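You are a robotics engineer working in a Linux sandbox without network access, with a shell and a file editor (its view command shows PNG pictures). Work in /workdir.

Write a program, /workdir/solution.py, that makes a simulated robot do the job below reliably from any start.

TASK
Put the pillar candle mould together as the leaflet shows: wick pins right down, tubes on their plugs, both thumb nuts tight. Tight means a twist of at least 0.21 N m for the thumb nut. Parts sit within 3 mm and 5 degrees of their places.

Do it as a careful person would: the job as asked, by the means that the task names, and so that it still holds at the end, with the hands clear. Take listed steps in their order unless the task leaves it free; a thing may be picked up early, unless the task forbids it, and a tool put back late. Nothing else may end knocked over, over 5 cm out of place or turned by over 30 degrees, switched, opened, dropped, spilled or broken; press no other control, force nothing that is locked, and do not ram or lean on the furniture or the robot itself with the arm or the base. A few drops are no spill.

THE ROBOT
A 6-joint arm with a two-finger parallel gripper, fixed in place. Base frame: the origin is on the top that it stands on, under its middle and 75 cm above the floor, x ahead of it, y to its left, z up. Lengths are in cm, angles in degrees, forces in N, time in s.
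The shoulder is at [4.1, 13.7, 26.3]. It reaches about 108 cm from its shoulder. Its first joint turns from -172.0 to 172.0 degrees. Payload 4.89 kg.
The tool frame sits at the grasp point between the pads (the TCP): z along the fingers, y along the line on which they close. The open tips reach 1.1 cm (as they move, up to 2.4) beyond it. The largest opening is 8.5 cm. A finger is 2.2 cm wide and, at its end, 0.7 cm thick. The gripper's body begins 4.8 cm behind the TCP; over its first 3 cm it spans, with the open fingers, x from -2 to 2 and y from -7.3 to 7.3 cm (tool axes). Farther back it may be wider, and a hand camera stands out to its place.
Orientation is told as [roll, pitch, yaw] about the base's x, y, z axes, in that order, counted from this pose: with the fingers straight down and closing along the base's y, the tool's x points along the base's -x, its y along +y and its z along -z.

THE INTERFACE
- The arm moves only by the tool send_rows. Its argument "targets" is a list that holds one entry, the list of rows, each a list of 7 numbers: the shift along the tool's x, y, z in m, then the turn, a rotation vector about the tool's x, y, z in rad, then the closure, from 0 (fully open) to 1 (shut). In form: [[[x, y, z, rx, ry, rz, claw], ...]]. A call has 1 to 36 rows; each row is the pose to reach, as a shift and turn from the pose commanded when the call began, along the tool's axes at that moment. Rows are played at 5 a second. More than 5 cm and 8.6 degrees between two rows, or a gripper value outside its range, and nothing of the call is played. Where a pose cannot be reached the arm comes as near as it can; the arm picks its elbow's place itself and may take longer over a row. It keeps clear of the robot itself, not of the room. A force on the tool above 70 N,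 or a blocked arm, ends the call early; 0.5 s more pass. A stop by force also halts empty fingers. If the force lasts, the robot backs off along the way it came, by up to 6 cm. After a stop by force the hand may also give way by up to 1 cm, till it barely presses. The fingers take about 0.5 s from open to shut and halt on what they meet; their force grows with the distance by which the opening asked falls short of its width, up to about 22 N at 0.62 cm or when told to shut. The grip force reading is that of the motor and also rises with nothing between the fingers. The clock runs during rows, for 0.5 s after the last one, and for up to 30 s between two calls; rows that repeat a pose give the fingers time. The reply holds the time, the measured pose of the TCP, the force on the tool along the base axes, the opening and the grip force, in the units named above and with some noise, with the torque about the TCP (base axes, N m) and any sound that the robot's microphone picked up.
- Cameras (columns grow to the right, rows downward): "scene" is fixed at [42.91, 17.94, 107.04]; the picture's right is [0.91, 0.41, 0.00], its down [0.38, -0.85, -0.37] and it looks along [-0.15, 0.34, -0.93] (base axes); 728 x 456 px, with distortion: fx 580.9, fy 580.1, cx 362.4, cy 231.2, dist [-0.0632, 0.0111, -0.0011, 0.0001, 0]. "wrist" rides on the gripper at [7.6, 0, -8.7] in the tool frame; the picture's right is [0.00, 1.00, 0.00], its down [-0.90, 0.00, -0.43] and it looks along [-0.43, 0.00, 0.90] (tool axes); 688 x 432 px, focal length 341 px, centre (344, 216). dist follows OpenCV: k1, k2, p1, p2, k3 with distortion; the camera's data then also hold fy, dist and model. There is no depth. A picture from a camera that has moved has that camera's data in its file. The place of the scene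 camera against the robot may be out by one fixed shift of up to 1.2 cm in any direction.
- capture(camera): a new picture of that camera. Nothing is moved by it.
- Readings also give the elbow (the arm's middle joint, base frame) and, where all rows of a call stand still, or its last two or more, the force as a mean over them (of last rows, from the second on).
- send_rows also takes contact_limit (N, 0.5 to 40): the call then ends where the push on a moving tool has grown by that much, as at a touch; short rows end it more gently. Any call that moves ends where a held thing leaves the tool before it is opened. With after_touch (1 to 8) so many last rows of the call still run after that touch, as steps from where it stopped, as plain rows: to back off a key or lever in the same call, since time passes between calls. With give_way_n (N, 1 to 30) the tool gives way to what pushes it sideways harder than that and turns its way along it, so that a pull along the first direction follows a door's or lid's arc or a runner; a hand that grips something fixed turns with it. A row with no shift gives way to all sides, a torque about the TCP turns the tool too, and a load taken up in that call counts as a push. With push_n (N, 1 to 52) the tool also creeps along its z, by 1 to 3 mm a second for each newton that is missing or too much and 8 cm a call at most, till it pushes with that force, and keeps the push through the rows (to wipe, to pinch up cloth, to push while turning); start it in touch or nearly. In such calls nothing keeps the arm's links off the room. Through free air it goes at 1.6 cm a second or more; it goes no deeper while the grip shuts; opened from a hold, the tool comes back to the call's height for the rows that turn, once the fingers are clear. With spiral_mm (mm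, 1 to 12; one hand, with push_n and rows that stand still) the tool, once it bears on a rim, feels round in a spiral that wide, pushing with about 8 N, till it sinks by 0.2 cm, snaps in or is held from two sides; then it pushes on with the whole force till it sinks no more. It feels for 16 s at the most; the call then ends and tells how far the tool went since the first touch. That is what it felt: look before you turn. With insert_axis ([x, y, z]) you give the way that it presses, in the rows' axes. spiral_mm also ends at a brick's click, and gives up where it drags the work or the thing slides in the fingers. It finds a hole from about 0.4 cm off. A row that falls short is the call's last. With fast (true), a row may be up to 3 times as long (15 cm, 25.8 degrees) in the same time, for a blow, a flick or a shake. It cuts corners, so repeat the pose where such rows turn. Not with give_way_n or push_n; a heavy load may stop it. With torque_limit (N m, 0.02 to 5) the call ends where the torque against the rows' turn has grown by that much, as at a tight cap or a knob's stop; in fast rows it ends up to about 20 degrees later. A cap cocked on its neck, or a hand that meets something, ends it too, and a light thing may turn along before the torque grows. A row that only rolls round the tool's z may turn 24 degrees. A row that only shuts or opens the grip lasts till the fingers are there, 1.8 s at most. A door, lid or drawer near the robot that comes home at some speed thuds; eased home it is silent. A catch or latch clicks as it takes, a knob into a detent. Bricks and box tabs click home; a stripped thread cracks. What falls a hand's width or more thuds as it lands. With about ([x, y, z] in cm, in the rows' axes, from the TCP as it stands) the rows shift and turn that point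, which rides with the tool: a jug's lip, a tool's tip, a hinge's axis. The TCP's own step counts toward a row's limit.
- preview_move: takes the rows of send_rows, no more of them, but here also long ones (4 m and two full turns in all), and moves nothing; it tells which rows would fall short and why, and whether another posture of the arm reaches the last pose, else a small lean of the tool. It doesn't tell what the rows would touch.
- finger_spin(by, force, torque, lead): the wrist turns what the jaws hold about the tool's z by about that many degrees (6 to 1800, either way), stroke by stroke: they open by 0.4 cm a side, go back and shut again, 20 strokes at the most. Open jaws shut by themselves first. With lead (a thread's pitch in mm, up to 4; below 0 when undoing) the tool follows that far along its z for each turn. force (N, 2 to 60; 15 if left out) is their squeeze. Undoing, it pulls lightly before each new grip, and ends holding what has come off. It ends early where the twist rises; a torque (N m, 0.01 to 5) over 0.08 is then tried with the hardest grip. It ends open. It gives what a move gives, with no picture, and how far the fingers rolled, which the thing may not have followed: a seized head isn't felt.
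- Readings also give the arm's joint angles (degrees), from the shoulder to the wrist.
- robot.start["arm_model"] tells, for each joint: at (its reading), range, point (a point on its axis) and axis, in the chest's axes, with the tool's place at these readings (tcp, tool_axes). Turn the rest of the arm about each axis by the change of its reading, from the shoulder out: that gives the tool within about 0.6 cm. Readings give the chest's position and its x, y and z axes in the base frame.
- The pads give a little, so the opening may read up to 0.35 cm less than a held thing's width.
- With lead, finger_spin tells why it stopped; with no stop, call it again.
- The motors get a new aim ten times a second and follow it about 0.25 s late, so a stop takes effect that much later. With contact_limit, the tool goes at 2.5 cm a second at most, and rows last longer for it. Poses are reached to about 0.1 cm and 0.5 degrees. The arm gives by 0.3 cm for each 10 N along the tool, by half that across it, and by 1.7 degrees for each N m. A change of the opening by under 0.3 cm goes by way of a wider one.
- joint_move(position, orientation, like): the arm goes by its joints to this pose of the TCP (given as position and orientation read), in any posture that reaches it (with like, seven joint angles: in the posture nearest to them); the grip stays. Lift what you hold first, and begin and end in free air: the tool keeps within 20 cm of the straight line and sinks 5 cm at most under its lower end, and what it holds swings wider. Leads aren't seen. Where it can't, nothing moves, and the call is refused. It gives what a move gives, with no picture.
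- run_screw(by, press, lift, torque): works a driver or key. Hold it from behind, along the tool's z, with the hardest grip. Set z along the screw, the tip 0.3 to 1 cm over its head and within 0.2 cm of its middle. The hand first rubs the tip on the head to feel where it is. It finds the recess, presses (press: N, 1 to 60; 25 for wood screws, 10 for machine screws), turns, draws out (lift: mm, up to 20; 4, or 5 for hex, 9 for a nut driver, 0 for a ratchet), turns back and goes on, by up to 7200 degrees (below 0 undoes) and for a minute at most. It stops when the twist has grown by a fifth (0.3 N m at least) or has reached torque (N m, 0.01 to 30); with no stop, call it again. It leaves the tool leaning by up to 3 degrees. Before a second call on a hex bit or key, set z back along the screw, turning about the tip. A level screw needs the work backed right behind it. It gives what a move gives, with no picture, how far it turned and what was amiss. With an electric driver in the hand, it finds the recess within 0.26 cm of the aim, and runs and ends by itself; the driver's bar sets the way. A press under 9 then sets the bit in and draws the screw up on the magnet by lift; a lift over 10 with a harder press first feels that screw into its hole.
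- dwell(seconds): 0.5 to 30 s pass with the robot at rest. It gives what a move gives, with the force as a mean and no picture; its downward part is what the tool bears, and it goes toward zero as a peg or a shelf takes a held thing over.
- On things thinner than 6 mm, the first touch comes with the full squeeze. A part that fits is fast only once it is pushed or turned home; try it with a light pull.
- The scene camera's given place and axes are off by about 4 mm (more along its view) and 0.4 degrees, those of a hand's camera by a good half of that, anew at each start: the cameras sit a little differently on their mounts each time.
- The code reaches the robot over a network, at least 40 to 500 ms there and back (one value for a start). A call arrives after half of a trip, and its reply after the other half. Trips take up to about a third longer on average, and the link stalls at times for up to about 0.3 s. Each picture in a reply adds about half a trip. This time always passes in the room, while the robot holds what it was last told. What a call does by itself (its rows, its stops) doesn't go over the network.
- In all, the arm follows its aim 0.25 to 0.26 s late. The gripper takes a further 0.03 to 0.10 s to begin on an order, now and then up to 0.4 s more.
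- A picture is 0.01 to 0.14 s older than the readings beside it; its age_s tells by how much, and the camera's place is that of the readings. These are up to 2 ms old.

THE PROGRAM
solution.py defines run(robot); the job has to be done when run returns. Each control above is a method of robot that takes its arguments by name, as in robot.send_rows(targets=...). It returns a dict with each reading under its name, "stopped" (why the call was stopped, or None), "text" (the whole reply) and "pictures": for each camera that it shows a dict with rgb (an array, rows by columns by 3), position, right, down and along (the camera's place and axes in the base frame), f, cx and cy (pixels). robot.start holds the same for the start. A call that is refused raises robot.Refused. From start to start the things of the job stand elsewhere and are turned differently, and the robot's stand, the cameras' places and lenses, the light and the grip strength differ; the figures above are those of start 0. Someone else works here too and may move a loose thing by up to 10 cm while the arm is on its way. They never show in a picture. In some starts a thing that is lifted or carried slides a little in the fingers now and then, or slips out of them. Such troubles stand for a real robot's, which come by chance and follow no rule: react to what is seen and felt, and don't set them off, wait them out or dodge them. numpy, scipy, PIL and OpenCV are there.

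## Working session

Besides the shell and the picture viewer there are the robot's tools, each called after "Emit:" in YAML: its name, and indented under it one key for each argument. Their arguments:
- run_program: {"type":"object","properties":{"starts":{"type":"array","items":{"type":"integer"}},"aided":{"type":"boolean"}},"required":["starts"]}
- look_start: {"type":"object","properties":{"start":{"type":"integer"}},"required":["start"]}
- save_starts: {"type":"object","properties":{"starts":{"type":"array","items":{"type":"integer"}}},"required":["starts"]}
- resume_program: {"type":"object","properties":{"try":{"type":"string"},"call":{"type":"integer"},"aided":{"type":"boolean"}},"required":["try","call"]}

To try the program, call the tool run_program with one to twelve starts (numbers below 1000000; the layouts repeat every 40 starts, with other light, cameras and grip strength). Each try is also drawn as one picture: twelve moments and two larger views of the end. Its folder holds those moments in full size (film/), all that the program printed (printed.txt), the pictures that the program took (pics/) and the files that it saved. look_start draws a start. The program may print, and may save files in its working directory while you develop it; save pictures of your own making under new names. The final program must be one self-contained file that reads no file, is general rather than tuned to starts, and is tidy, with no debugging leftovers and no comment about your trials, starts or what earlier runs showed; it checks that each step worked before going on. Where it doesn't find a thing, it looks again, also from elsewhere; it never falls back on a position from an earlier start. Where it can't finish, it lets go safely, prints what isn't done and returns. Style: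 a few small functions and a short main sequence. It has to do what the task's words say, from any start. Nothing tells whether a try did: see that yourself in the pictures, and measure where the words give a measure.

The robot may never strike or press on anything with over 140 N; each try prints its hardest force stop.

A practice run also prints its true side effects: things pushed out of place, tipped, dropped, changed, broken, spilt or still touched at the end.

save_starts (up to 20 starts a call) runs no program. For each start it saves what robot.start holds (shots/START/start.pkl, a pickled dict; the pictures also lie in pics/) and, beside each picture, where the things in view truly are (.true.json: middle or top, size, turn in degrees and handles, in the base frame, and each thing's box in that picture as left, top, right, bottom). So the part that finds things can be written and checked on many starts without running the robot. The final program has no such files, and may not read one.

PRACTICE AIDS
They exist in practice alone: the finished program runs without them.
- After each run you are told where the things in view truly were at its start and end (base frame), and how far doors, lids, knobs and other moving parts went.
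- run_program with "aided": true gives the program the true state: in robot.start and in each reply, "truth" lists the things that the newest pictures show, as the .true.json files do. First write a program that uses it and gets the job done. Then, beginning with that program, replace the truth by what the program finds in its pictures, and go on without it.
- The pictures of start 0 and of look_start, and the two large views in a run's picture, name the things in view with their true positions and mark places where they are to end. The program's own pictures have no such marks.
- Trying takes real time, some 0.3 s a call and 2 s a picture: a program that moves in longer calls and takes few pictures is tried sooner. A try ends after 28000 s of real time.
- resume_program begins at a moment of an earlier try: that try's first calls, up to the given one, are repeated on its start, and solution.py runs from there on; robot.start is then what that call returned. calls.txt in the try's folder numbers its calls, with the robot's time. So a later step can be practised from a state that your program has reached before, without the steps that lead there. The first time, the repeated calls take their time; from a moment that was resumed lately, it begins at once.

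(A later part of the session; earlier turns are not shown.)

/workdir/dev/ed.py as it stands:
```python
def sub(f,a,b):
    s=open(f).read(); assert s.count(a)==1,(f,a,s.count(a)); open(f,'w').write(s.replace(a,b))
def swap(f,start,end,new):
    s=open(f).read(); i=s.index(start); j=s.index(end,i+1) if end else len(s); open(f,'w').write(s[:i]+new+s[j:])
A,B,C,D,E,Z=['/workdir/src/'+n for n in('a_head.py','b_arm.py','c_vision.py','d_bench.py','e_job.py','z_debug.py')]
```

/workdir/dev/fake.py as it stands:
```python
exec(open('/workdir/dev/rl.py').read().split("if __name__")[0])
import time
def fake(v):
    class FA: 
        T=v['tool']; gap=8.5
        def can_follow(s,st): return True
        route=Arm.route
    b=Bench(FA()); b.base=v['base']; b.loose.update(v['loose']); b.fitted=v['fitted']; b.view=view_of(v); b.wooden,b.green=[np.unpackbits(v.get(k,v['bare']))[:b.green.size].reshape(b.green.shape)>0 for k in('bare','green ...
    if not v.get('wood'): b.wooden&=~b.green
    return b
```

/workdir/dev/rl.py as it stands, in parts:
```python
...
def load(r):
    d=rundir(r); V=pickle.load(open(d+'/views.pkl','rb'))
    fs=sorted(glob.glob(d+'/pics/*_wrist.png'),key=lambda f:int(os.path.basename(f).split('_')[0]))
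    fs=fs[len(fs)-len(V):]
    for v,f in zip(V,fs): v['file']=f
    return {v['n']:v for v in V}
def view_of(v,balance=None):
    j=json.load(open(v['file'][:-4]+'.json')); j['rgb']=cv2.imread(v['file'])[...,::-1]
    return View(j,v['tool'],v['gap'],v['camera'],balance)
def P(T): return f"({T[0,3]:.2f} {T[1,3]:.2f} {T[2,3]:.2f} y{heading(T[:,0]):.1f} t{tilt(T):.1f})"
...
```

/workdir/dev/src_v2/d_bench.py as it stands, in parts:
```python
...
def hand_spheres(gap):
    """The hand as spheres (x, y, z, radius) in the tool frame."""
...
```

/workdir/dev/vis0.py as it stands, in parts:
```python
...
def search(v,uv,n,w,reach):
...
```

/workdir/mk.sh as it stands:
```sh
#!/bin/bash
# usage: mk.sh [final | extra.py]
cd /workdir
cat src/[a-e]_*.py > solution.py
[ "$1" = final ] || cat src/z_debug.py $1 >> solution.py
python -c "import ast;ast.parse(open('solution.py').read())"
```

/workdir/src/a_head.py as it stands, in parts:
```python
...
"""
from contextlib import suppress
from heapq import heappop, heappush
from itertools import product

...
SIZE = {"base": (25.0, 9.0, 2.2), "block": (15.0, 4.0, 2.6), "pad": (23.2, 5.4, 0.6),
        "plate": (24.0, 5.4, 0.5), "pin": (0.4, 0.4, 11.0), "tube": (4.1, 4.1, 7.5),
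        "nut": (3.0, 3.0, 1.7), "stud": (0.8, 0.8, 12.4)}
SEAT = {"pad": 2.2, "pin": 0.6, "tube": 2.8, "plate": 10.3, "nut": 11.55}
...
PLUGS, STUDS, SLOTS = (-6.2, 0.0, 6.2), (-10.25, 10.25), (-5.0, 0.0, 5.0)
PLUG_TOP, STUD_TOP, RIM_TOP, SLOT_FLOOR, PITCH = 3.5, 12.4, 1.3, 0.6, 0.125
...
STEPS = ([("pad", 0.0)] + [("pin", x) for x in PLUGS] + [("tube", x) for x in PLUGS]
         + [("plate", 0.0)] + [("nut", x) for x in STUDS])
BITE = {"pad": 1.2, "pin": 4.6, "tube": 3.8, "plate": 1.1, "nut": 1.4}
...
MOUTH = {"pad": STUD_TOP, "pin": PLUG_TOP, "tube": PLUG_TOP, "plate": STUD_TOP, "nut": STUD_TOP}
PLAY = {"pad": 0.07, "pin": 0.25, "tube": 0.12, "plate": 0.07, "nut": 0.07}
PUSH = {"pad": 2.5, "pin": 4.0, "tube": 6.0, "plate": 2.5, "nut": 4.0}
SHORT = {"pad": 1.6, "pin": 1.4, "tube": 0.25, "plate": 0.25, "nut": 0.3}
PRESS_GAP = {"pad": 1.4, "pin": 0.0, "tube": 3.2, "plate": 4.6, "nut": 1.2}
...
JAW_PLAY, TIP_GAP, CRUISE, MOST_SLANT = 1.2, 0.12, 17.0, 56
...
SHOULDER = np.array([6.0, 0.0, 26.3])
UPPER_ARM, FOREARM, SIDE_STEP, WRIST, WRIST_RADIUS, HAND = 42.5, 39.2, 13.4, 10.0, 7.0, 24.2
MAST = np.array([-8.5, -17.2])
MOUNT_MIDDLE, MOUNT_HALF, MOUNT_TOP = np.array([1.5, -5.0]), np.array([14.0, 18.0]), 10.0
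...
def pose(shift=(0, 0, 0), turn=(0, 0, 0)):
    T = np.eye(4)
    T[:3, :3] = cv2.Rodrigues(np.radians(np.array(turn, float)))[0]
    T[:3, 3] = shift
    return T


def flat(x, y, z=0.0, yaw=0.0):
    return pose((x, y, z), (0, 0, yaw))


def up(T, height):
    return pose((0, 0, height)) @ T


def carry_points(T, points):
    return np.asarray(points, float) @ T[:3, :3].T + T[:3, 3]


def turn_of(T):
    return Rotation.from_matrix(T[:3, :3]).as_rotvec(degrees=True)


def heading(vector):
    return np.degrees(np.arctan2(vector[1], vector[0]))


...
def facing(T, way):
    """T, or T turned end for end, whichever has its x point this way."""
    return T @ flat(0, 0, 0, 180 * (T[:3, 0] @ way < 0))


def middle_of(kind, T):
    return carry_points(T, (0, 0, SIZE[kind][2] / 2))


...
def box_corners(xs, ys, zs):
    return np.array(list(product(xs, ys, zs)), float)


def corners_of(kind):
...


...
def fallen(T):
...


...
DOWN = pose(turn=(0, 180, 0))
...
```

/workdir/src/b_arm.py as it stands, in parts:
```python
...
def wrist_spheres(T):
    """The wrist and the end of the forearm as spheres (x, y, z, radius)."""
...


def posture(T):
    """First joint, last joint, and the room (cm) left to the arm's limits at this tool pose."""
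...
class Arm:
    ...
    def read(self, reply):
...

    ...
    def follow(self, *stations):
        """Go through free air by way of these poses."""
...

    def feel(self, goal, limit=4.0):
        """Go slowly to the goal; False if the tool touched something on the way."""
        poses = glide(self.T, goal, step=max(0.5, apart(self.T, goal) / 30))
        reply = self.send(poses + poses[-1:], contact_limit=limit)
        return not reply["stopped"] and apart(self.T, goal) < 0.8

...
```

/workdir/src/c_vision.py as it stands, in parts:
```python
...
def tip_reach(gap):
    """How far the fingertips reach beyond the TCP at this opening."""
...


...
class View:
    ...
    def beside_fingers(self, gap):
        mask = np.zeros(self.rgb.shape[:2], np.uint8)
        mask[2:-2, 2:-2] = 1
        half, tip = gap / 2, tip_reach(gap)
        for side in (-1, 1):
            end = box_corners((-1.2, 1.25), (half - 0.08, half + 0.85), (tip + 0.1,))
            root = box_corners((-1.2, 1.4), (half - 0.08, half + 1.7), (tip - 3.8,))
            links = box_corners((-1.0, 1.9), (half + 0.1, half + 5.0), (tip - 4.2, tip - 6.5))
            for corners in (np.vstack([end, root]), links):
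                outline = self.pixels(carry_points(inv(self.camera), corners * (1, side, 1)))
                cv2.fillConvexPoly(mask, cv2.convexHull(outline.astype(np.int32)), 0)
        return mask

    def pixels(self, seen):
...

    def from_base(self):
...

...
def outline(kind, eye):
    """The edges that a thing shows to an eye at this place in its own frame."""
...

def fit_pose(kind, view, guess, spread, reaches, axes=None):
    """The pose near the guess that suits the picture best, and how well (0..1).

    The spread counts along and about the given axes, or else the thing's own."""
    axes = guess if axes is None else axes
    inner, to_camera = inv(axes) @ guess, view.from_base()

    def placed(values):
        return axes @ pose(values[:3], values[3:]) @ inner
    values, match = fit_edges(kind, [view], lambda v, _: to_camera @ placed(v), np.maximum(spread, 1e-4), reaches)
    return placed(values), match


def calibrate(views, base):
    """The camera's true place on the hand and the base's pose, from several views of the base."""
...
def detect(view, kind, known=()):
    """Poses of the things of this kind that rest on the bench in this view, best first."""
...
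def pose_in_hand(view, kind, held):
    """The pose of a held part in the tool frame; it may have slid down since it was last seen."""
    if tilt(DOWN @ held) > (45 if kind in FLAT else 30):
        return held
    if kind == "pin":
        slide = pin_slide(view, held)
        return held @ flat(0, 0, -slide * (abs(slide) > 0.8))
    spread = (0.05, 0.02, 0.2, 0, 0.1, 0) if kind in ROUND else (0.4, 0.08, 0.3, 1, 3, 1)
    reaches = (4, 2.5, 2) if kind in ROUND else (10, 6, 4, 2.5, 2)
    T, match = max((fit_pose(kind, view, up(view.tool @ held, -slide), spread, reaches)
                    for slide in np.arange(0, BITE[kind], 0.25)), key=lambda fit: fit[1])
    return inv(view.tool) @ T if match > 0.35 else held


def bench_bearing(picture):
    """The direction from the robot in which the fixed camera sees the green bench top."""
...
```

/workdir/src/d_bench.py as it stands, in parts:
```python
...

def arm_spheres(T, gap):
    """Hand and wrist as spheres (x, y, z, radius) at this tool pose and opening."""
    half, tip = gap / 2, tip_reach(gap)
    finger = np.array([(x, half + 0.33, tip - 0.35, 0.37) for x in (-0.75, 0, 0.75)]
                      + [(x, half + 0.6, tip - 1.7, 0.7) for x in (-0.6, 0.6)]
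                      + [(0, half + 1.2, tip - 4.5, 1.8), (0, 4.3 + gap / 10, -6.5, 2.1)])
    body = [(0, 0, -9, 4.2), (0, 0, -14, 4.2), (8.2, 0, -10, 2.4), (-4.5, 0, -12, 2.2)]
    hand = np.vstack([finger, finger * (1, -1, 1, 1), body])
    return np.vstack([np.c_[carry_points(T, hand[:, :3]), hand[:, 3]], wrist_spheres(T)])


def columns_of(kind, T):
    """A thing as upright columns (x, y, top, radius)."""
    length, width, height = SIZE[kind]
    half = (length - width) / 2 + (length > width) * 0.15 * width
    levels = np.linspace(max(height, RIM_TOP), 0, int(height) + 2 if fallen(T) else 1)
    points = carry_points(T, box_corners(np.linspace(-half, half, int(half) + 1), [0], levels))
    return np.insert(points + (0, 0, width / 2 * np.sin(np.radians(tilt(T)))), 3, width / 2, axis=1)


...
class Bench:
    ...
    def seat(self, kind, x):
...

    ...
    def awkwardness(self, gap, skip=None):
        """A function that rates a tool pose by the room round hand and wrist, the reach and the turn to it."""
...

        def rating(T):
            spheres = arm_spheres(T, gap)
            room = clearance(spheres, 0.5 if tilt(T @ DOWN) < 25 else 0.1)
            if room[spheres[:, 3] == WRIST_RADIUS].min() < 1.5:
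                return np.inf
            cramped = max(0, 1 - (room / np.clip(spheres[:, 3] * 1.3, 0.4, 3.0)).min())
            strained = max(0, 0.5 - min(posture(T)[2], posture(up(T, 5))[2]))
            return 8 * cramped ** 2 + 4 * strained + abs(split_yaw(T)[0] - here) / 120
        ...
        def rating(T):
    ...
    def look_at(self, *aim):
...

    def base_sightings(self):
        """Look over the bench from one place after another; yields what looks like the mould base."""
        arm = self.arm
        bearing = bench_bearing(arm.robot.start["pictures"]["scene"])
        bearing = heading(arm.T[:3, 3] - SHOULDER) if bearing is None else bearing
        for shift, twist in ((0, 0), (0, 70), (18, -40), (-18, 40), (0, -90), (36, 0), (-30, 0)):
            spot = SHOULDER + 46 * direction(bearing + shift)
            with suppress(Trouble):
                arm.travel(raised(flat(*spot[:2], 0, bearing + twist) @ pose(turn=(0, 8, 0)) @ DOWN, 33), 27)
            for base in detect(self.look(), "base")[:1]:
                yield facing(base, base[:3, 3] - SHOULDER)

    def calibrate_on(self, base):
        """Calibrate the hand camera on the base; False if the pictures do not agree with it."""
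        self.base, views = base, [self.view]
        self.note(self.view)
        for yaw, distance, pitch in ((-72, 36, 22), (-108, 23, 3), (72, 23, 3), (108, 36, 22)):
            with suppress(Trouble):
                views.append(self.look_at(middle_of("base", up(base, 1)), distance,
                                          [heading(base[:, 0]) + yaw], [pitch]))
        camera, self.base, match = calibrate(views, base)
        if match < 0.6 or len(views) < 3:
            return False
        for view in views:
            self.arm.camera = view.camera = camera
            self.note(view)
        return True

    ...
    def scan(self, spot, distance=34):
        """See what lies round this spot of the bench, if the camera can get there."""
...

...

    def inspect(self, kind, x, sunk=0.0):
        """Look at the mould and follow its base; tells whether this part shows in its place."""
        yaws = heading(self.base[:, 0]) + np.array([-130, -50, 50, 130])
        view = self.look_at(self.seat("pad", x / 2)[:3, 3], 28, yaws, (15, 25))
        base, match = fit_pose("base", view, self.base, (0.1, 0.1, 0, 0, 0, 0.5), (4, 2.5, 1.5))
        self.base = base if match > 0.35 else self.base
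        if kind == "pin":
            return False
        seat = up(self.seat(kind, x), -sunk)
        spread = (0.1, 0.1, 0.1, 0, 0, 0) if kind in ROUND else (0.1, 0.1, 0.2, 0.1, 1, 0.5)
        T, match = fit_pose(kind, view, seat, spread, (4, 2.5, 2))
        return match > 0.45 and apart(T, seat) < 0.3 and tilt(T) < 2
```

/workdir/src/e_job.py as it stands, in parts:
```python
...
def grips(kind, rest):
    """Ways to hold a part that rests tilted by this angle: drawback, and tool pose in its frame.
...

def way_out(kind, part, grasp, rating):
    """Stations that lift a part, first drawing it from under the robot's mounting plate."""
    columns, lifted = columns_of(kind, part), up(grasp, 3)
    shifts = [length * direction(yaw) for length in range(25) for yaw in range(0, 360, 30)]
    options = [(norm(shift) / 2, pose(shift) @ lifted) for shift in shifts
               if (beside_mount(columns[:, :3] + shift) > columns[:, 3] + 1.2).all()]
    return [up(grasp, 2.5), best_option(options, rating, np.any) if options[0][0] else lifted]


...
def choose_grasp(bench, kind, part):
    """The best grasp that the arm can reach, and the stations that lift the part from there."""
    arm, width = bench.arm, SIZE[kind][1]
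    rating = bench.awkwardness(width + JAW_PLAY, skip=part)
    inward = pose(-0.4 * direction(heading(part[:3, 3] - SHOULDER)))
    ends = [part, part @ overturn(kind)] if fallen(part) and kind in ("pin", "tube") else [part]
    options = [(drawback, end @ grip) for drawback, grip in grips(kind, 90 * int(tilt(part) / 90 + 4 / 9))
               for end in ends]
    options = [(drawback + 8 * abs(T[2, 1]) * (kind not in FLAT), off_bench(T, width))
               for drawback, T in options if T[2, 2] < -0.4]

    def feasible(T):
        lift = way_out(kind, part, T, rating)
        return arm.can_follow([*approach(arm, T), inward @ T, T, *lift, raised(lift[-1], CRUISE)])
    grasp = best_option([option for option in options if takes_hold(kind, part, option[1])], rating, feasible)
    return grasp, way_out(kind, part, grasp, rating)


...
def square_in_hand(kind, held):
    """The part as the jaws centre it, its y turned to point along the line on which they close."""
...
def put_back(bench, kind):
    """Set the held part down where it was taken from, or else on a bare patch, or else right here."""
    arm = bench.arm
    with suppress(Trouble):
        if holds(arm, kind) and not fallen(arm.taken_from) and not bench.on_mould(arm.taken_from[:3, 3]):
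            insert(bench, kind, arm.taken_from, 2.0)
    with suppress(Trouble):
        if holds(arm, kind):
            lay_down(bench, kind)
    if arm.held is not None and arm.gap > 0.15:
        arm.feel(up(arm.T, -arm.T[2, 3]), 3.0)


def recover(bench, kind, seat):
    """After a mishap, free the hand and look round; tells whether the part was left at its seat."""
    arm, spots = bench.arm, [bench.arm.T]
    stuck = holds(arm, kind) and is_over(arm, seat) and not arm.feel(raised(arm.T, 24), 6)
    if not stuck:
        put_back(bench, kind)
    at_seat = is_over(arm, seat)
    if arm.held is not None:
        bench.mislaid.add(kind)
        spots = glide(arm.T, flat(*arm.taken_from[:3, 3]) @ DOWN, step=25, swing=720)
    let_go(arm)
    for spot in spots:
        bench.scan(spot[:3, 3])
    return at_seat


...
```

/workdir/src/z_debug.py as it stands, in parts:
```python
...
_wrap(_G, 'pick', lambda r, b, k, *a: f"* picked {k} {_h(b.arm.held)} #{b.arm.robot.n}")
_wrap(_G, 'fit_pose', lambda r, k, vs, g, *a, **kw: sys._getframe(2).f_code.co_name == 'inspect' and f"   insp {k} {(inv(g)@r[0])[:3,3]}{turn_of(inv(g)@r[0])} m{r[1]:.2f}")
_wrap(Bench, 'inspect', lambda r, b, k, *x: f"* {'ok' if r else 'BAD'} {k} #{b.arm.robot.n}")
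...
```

```bash
cd /workdir && cp -r src dev/src_032 && python - <<'EOF'
exec(open('dev/ed.py').read())
# hand model
swap(D,'def arm_spheres(T, gap):','def columns_of','''def hand_spheres(T, gap):
    """The hand as spheres (x, y, z, radius) at this tool pose and opening."""
    half, tip = gap / 2, tip_reach(gap)
    finger = np.array([(x, half + 0.33, tip - 0.35, 0.37) for x in (-0.75, 0, 0.75)]
                      + [(x, half + 0.6, tip - 1.7, 0.7) for x in (-0.6, 0.6)]
                      + [(0, half + 1.2, tip - 4.5, 1.8), (0, 4.3 + gap / 10, -6.5, 2.1)])
    body = [(0, 0, -9, 4.2), (0, 0, -14, 4.2), (8.2, 0, -10, 2.4), (-4.5, 0, -12, 2.2), (-3.2, 0, -9, 1.8)]
    hand = np.vstack([finger, finger * (1, -1, 1, 1), body])
    return np.c_[carry_points(T, hand[:, :3]), hand[:, 3]]


def arm_spheres(T, gap):
    return np.vstack([hand_spheres(T, gap), wrist_spheres(T)])


''')
sub(E,'def way_out(kind','''def meets_studs(grip):
    """Whether a hand that holds the pad like this would touch a stud on the way down to its seat."""
    hand = hand_spheres(up(grip, SEAT["pad"] + 1), SIZE["pad"][1])
    studs = box_corners(STUDS, [0], np.linspace(SEAT["pad"], STUD_TOP, 12))
    return (norm(hand[:, None, :3] - studs, axis=2) < hand[:, 3:] + SIZE["stud"][0] / 2).any()


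def way_out(kind''')
sub(E,'''    rating = bench.awkwardness(width + JAW_PLAY, skip=part)
''','''    awkwardness = bench.awkwardness(width + JAW_PLAY, skip=part)
''')
sub(E,'''    def feasible(T):
        lift = way_out(kind, part, T, rating)
''','''    def rating(T):
        return awkwardness(T) + 5 * (kind == "pad" and not fallen(part) and meets_studs(inv(part) @ T))

    def feasible(T):
        lift = way_out(kind, part, T, awkwardness)
''')
sub(E,'return grasp, way_out(kind, part, grasp, rating)','return grasp, way_out(kind, part, grasp, awkwardness)')
sub(A,'SHORT = {"pad": 1.6,','SHORT = {"pad": 3.2,')
sub(A,'PLAY = {"pad": 0.07, "pin": 0.25, "tube": 0.12, "plate": 0.07, "nut": 0.07}','PLAY = {"pad": 0.1, "pin": 0.25, "tube": 0.14, "plate": 0.1, "nut": 0.15}')
# swing
sub(B,'''    def feel(self, goal''','''    def swing_from_mast(self):
        """Turn the first joint till the elbow can be drawn in without meeting the mast."""
        turns = np.arange(3, MAST_PASSED - posture(self.T)[0], 3)
        self.follow(*(flat(*SHOULDER, turn) @ pose(-SHOULDER) @ self.T for turn in turns))

    def feel(self, goal''')
sub(A,'MAST = np.array([-8.5, -17.2])','MAST, MAST_PASSED = np.array([-8.5, -17.2]), -100')
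# base following
sub(C,'''                outline = self.pixels(carry_points(inv(self.camera), corners * (1, side, 1)))
                cv2.fillConvexPoly(mask, cv2.convexHull(outline.astype(np.int32)), 0)
        return mask
''','''                self.blank(mask, carry_points(inv(self.camera), corners * (1, side, 1)))
        return mask

    def blank(self, mask, corners):
        cv2.fillConvexPoly(mask, cv2.convexHull(self.pixels(corners).astype(np.int32)), 0)

    def beside(self, things):
        """This view without what these things hide."""
        view, mask = copy(self), self.clear.copy()
        for kind, T in things:
            self.blank(mask, carry_points(self.from_base() @ T, corners_of(kind)))
        view.clear = cv2.erode(mask, np.ones((7, 7)))
        return view
''')
sub(A,'from contextlib import suppress\n','from contextlib import suppress\nfrom copy import copy\n')
sub(D,'''        bearing = bench_bearing(arm.robot.start["pictures"]["scene"])
''','''        with suppress(Trouble):
            arm.swing_from_mast()
        bearing = bench_bearing(arm.robot.start["pictures"]["scene"])
''')
swap(D,'        for yaw, distance, pitch in ((-72','        for view in views:','''        for x, yaw, distance, pitch in ((-5, -72, 36, 22), (0, -108, 23, 3), (0, 72, 23, 3), (5, 108, 36, 22)):
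            with suppress(Trouble):
                views.append(self.look_at(middle_of("base", base @ flat(x, 0, 1)), distance,
                                          [heading(base[:, 0]) + yaw], [pitch]))
        guesses = [facing(T, base[:3, 0]) for view in views for T in detect(view, "base")]
        camera, self.base, match = max((calibrate(views, T) for T in guesses), key=lambda fit: fit[2])
        if match < 0.8 or len(views) < 3:
            return False
''')
swap(D,'    def inspect(self','        seat = up(self.seat(kind, x), -sunk)','''    def watch_base(self, x=0.0):
        """Look at the mould, whose base slides easily, and note where it stands now."""
        yaws = heading(self.base[:, 0]) + np.array([-130, -50, 50, 130])
        view = self.look_at(self.seat("pad", x / 2)[:3, 3], 28, yaws, (15, 25))
        for guess in [self.base] + [facing(T, self.base[:3, 0]) for T in detect(view, "base")]:
            in_sight = view.beside([(kind, guess @ flat(at, 0, SEAT[kind])) for kind, at in self.fitted])
            base, match = fit_pose("base", in_sight, guess, (0.1, 0.1, 0, 0, 0, 0.5), (7, 4, 2.5, 1.5))
            if match > 0.6:
                self.base = base
                break
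        return view

    def inspect(self, kind, x, sunk=0.0):
        """Tells whether this part shows in its place."""
        view = self.watch_base(x)
        if kind == "pin":
            return False
''')
EOF
cat > dev/t13.py <<'EOF'
exec(open('/workdir/dev/fake.py').read())
for d in sorted(glob.glob('runs/029_*')+glob.glob('runs/032_*')):
    r=os.path.basename(d); V=load(r); out=[]; b0=None
    log=open(d+'/log.txt').read()
    for n,v in V.items():
        m=re.search(rf'\* (ok|BAD) (\w+) #{n}\n',log)
        if not m: continue
        tb=[t for t in v['truth'] if t['name']=='base']
        if not tb: continue
        fitted=STEPS[:len(v['fitted'])+1]
        t=tb[0]; true=facing(flat(*t['centre'][:2],0,t['yaw']),v['base'][:3,0])
        b0=b0 if b0 is not None else v['base']
        vw=view_of(v).beside([(k,b0@flat(x,0,SEAT[k])) for k,x in fitted])
        T,m=fit_pose('base',vw,b0,(0.1,0.1,0,0,0,0.5),(7,4,2.5,1.5))
        b0=T
        e=inv(true)@T
        if len(fitted)>6: out.append(f"({e[0,3]:.2f},{e[1,3]:.2f},{heading(e[:,0]):.1f})m{m:.2f}")
    print(r,' '.join(out))
EOF
python dev/t13.py
```

```text
029_start10 (-0.01,0.01,0.1)m1.00 (-0.01,0.01,0.1)m0.90 (-0.03,0.01,0.2)m0.74 (-0.03,0.00,0.3)m1.00 (-0.00,-0.04,0.2)m0.74 (-0.03,0.09,0.2)m1.00 (-0.05,0.08,0.3)m1.00 (0.07,0.06,0.4)m1.00 (0.04,0.06,0.4)m1.00 (0.04,0.07,0.4)m0.73
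029_start13 (0.05,-0.01,0.2)m1.00 (0.01,0.04,0.3)m0.93 (0.01,0.05,0.5)m0.74 (0.04,0.05,0.8)m1.00 (-0.03,0.01,0.4)m0.74 (-0.04,0.02,0.5)m1.00 (-0.00,-0.01,0.5)m1.00 (0.04,0.05,0.8)m0.74 (0.05,-0.00,-0.2)m1.00 (-0.00,0.07,-0.0)m0.74
029_start14 (-0.01,0.01,0.3)m0.99 (-0.01,0.02,0.2)m0.92 (-0.04,0.04,0.5)m0.74 (-0.04,-0.02,0.4)m1.00 (0.01,-0.01,-0.3)m0.73 (-0.06,-0.01,0.5)m1.00 (-0.03,-0.02,0.4)m1.00 (-0.00,0.06,0.4)m0.74 (-0.01,-0.02,0.3)m1.00 (-0.04,0.01,0.5)m0.71
029_start15 (-0.01,0.04,0.2)m1.00 (-0.00,0.02,0.2)m0.90 (-0.03,0.08,0.3)m0.73 (-0.02,0.01,0.3)m1.00 (0.04,-0.03,0.6)m0.71 (0.07,0.01,-0.2)m1.00 (-0.06,-0.00,-0.1)m1.00 (-0.01,0.02,0.1)m0.71 (0.04,-0.01,0.1)m1.00 (-0.01,-0.00,0.1)m0.73
029_start2 (-0.00,0.01,-0.1)m0.98 (0.00,-0.03,-0.2)m0.90 (0.02,-0.01,-0.3)m0.71 (0.02,0.00,-0.3)m1.00 (-0.04,0.03,0.1)m0.71 (0.00,0.06,0.0)m1.00 (0.04,-0.04,0.1)m1.00 (-0.01,0.05,0.2)m0.73 (-0.05,0.04,0.3)m1.00 (0.04,0.02,0.3)m0.73
029_start22 (0.04,-0.02,0.0)m1.00 (-0.01,0.00,0.0)m0.90 (0.04,0.03,0.1)m0.73 (0.04,-0.03,0.1)m1.00 (-0.03,0.04,0.1)m0.73 (-0.01,-0.03,0.4)m1.00 (-0.01,-0.06,0.3)m1.00 (-0.00,-0.00,0.5)m0.73 (0.04,0.01,0.4)m1.00 (0.03,-0.00,0.4)m0.71
029_start31 (0.01,-0.03,0.1)m0.98 (0.00,0.01,0.1)m0.92 (0.08,-0.03,0.3)m1.00 (-0.03,-0.00,0.3)m0.73 (0.05,0.07,0.3)m1.00 (-0.01,-0.00,0.7)m1.00 (-0.02,-0.02,0.5)m1.00 (-0.02,0.02,0.3)m0.73 (-0.02,0.05,0.5)m1.00 (0.03,0.06,0.6)m0.73
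029_start4 (0.03,-0.01,0.0)m1.00 (0.02,0.04,0.0)m0.92 (0.01,0.02,-0.0)m0.74 (0.02,0.04,-0.2)m1.00 (0.00,0.00,-0.2)m0.74 (0.00,-0.00,-0.2)m1.00 (-0.02,0.03,-0.1)m1.00 (0.07,0.03,-0.2)m0.74 (0.05,0.04,-0.1)m1.00 (0.02,0.04,-0.1)m0.74
029_start8 (-0.06,-0.01,-0.1)m1.00 (-0.03,0.03,-0.1)m0.93 (-0.05,0.03,-0.1)m0.76 (-0.04,0.05,-0.1)m1.00 (0.10,0.02,0.2)m1.00 (0.02,0.06,0.1)m1.00 (-0.00,0.02,-0.1)m1.00 (0.00,0.01,-0.0)m0.76 (-0.03,0.05,-0.1)m1.00 (-0.02,-0.01,-0.0)m0.76
029_start9 (-0.05,-0.01,0.1)m0.99 (0.03,-0.01,0.1)m0.93 (0.02,0.01,0.0)m0.74 (-0.01,0.08,-0.2)m1.00 (0.04,0.02,-0.2)m0.76 (0.01,-0.02,-0.2)m1.00 (0.03,-0.02,-0.2)m1.00 (0.02,-0.02,-0.3)m0.76 (-0.01,-0.00,-0.2)m1.00 (-0.01,-0.04,-0.2)m0.74
032_start16 (0.01,-0.01,0.2)m0.98 (-0.01,-0.01,0.1)m0.92 (0.04,-0.01,0.1)m0.74 (0.03,0.02,0.3)m1.00 (0.00,0.07,0.7)m0.74 (0.00,-0.04,-0.4)m1.00 (0.03,-0.05,-0.3)m1.00 (-0.01,0.07,-0.1)m0.74 (0.03,0.06,-0.2)m1.00 (-0.02,0.05,-0.1)m0.76
032_start18 (-0.01,-0.06,0.4)m0.97 (-0.03,-0.04,0.4)m0.92 (0.07,-0.03,0.6)m1.00
032_start23 (0.00,0.01,-0.1)m0.98 (0.04,-0.02,-0.1)m0.93 (0.00,-0.00,-0.1)m0.74 (-0.01,-0.03,-0.2)m1.00 (-0.03,-0.00,-0.2)m0.76 (-0.02,-0.02,-0.6)m1.00 (0.00,-0.01,-0.4)m1.00 (0.01,0.01,-0.4)m1.00 (0.04,-0.03,0.4)m1.00 (0.06,-0.04,0.4)m0.74
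032_start25 (0.01,0.06,-0.2)m1.00 (-0.01,-0.00,-0.3)m0.92 (-0.05,0.06,-0.3)m0.73 (-0.05,0.12,-0.3)m1.00 (0.03,0.00,-0.4)m0.73 (0.05,0.05,-0.7)m1.00 (0.00,0.00,-0.7)m1.00 (0.08,-0.02,0.2)m0.71 (0.02,0.06,0.3)m1.00 (0.00,0.01,-0.6)m0.71
032_start26 (-0.02,-0.03,0.3)m1.00 (-0.00,-0.02,0.4)m0.93 (-0.01,0.05,0.3)m0.74 (-0.02,0.06,0.4)m1.00 (0.04,0.07,0.0)m0.73 (-0.06,-0.04,0.1)m1.00 (-0.03,-0.06,0.2)m1.00 (-0.01,0.08,0.6)m0.74 (-0.02,-0.00,0.6)m1.00 (-0.03,0.06,0.8)m0.73
032_start27 
032_start28 (0.06,-0.00,0.1)m1.00 (0.05,-0.02,0.1)m0.92 (0.06,0.00,0.3)m0.73 (0.07,-0.01,0.4)m1.00 (0.07,0.02,0.4)m0.74 (0.07,-0.02,0.7)m1.00 (-0.01,0.00,-0.3)m1.00 (0.06,0.03,-0.2)m0.73 (0.06,-0.01,-0.3)m1.00 (-0.02,0.03,-0.2)m0.73
032_start29 (-0.00,0.03,-0.1)m1.00 (0.01,-0.01,-0.2)m0.92 (-0.02,-0.04,-0.1)m0.74 (0.01,-0.02,-0.1)m1.00 (0.04,0.04,-0.1)m0.73 (0.06,0.01,-0.3)m1.00 (-0.05,0.07,-0.2)m1.00 (0.02,0.04,-0.1)m0.74 (0.07,0.06,-0.2)m1.00 (0.02,0.03,-0.2)m0.73
032_start30 
032_start32 (0.02,-0.04,0.1)m1.00 (-0.02,0.03,0.2)m0.93 (-0.04,0.07,0.2)m0.74 (0.02,-0.00,0.2)m1.00 (0.02,0.01,0.1)m0.74 (0.00,0.03,0.1)m1.00 (0.01,-0.01,0.0)m1.00 (-0.01,0.03,0.0)m0.74 (-0.00,0.00,0.0)m0.73 (-0.02,-0.00,-0.1)m0.73
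032_start33 (0.01,-0.01,-0.0)m0.99 (0.01,-0.02,0.1)m0.93 (0.04,0.04,0.4)m0.74 (0.03,0.02,0.4)m0.73 (0.05,0.03,0.6)m0.76 (0.06,0.00,0.4)m1.00 (0.05,-0.02,0.6)m1.00 (-0.00,0.00,0.6)m1.00 (-0.01,-0.03,0.5)m1.00 (-0.01,-0.02,0.4)m0.73
032_start35 (-0.04,0.03,0.1)m0.98 (-0.01,0.03,0.1)m0.90 (0.01,-0.03,0.2)m0.71 (-0.06,-0.00,0.2)m1.00 (0.01,-0.03,0.3)m0.71 (0.05,-0.00,0.2)m1.00 (-0.05,-0.01,0.1)m1.00 (0.11,0.00,0.0)m0.71 (-0.04,0.07,-0.1)m1.00 (-0.02,0.02,-0.0)m0.71
```

```bash
cd /workdir && python - <<'EOF'
exec(open('dev/ed.py').read())
swap(D,'        for guess in [self.base] + [facing','        return view\n','''        guesses = [self.base] + [facing(T, self.base[:3, 0]) for T in detect(view, "base")]
        parts = [(kind, flat(at, 0, SEAT[kind])) for kind, at in STEPS[:len(self.fitted) + 1]]
        base, match = best_fit(fit_pose("base", view.beside([(kind, T @ seat) for kind, seat in parts]), T,
                                        (0.1, 0.1, 0, 0, 0, 0.5), (7, 4, 2.5, 1.5)) for T in guesses)
        self.base = base if match > 0.6 else self.base
''')
sub(D,'camera, self.base, match = max((calibrate(views, T) for T in guesses), key=lambda fit: fit[2])','camera, self.base, match = best_fit(calibrate(views, T) for T in guesses)')
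sub(C,'''def fit_pose(kind''','''def best_fit(fits):
    return max(fits, key=lambda fit: fit[-1])


def fit_pose(kind''')
sub(C,'''    T, match = max((fit_pose(kind, view, up(view.tool @ held, -slide), spread, reaches)
                    for slide in np.arange(0, BITE[kind], 0.25)), key=lambda fit: fit[1])
''','''    T, match = best_fit(fit_pose(kind, view, up(view.tool @ held, -slide), spread, reaches)
                        for slide in np.arange(0, BITE[kind], 0.25))
''')
sub(Z,'''sys._getframe(2).f_code.co_name == 'inspect' and''','''(sys._getframe(2).f_code.co_name == 'inspect' or sys._getframe(4).f_code.co_name == 'watch_base' and sys._getframe(2).f_code.co_name != 'fit_resting') and''')
EOF
./mk.sh && python - <<'EOF'
exec(open('/workdir/dev/fake.py').read())
import collections
res=collections.defaultdict(list)
for d,g in grips('pad',0):
    h=DOWN@square_in_hand('pad',inv(g)); 
    if abs(g[1,3])<0.01 and abs(g[2,1])<0.01: res[round(turn_of(h)[1])].append((round(float(h[0,3]),1),int(meets_studs(g))))
for k in sorted(res): print(k,sorted(set(res[k])))
V=load('032_start30'); vs=[view_of(v) for v in list(V.values())[:5]]
t=time.process_time()
g=[T for v in vs for T in detect(v,'base')]; print([P(T) for T in g])
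for T in g: c,b,m=calibrate(vs,T); print(P(b),m)
print(time.process_time()-t)
EOF
```

```text
-35 [(-5.6, 1), (-3.9, 1), (-2.7, 1), (-1.5, 1), (0.2, 1), (1.8, 1), (3.0, 1), (4.3, 0), (5.9, 0)]
-28 [(-6.0, 1), (-4.3, 1), (-2.9, 1), (-1.6, 1), (0.1, 1), (1.9, 1), (3.2, 0), (4.6, 0), (6.3, 0)]
-21 [(-6.4, 1), (-4.6, 1), (-3.2, 1), (-1.8, 1), (0.1, 1), (2.0, 0), (3.4, 0), (4.8, 0), (6.6, 0)]
-14 [(-6.7, 1), (-4.8, 1), (-3.3, 1), (-1.9, 0), (0.1, 0), (2.0, 0), (3.5, 0), (4.9, 0), (6.9, 0)]
-7 [(-6.9, 1), (-4.9, 1), (-3.4, 0), (-1.9, 0), (0.0, 0), (2.0, 0), (3.5, 0), (5.0, 0), (7.0, 0)]
0 [(-7.0, 1), (-5.0, 0), (-3.5, 0), (-2.0, 0), (0.0, 0), (2.0, 1), (3.5, 1), (5.0, 0), (7.0, 1)]
7 [(-7.0, 1), (-5.0, 0), (-3.5, 0), (-2.0, 0), (-0.0, 1), (1.9, 1), (3.4, 0), (4.9, 1), (6.9, 1)]
14 [(-6.9, 0), (-4.9, 0), (-3.5, 0), (-2.0, 1), (-0.1, 1), (1.9, 1), (3.3, 1), (4.8, 1), (6.7, 1)]
21 [(-6.6, 0), (-4.8, 0), (-3.4, 1), (-2.0, 1), (-0.1, 1), (1.8, 0), (3.2, 1), (4.6, 1), (6.4, 1)]
28 [(-6.3, 0), (-4.6, 1), (-3.2, 1), (-1.9, 1), (-0.1, 1), (1.6, 1), (2.9, 1), (4.3, 1), (6.0, 1)]
35 [(-5.9, 0), (-4.3, 1), (-3.0, 1), (-1.8, 1), (-0.2, 1), (1.5, 1), (2.7, 1), (3.9, 1), (5.6, 1)]
['(27.82 -28.63 -0.00 y90.2 t0.0)', '(27.88 -24.68 -0.00 y90.1 t0.0)', '(27.79 -24.65 -0.00 y90.2 t0.0)', '(27.74 -24.52 -0.00 y90.0 t0.0)', '(27.70 -24.52 -0.00 y90.0 t0.0)']
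(27.79 -27.31 -0.00 y89.8 t0.0) 0.6844155844155844
(27.78 -24.59 -0.00 y90.0 t0.0) 0.9682119205298013
(27.78 -24.59 -0.00 y90.0 t0.0) 0.9682119205298013
(27.78 -24.59 -0.00 y90.0 t0.0) 0.9682119205298013
(27.78 -24.59 -0.00 y90.0 t0.0) 0.9682119205298013
0.392972564
```

```bash
cd /workdir && python - <<'EOF'
exec(open('dev/ed.py').read())
sub(E,'+ 5 * (kind == "pad"','+ 2.5 * (kind == "pad"')
sub(E,'''        bench.scan(spot[:3, 3])
    return at_seat''','''        bench.scan(spot[:3, 3])
    bench.watch_base()
    return at_seat''')
EOF
./mk.sh
```

```text
(no output)
```

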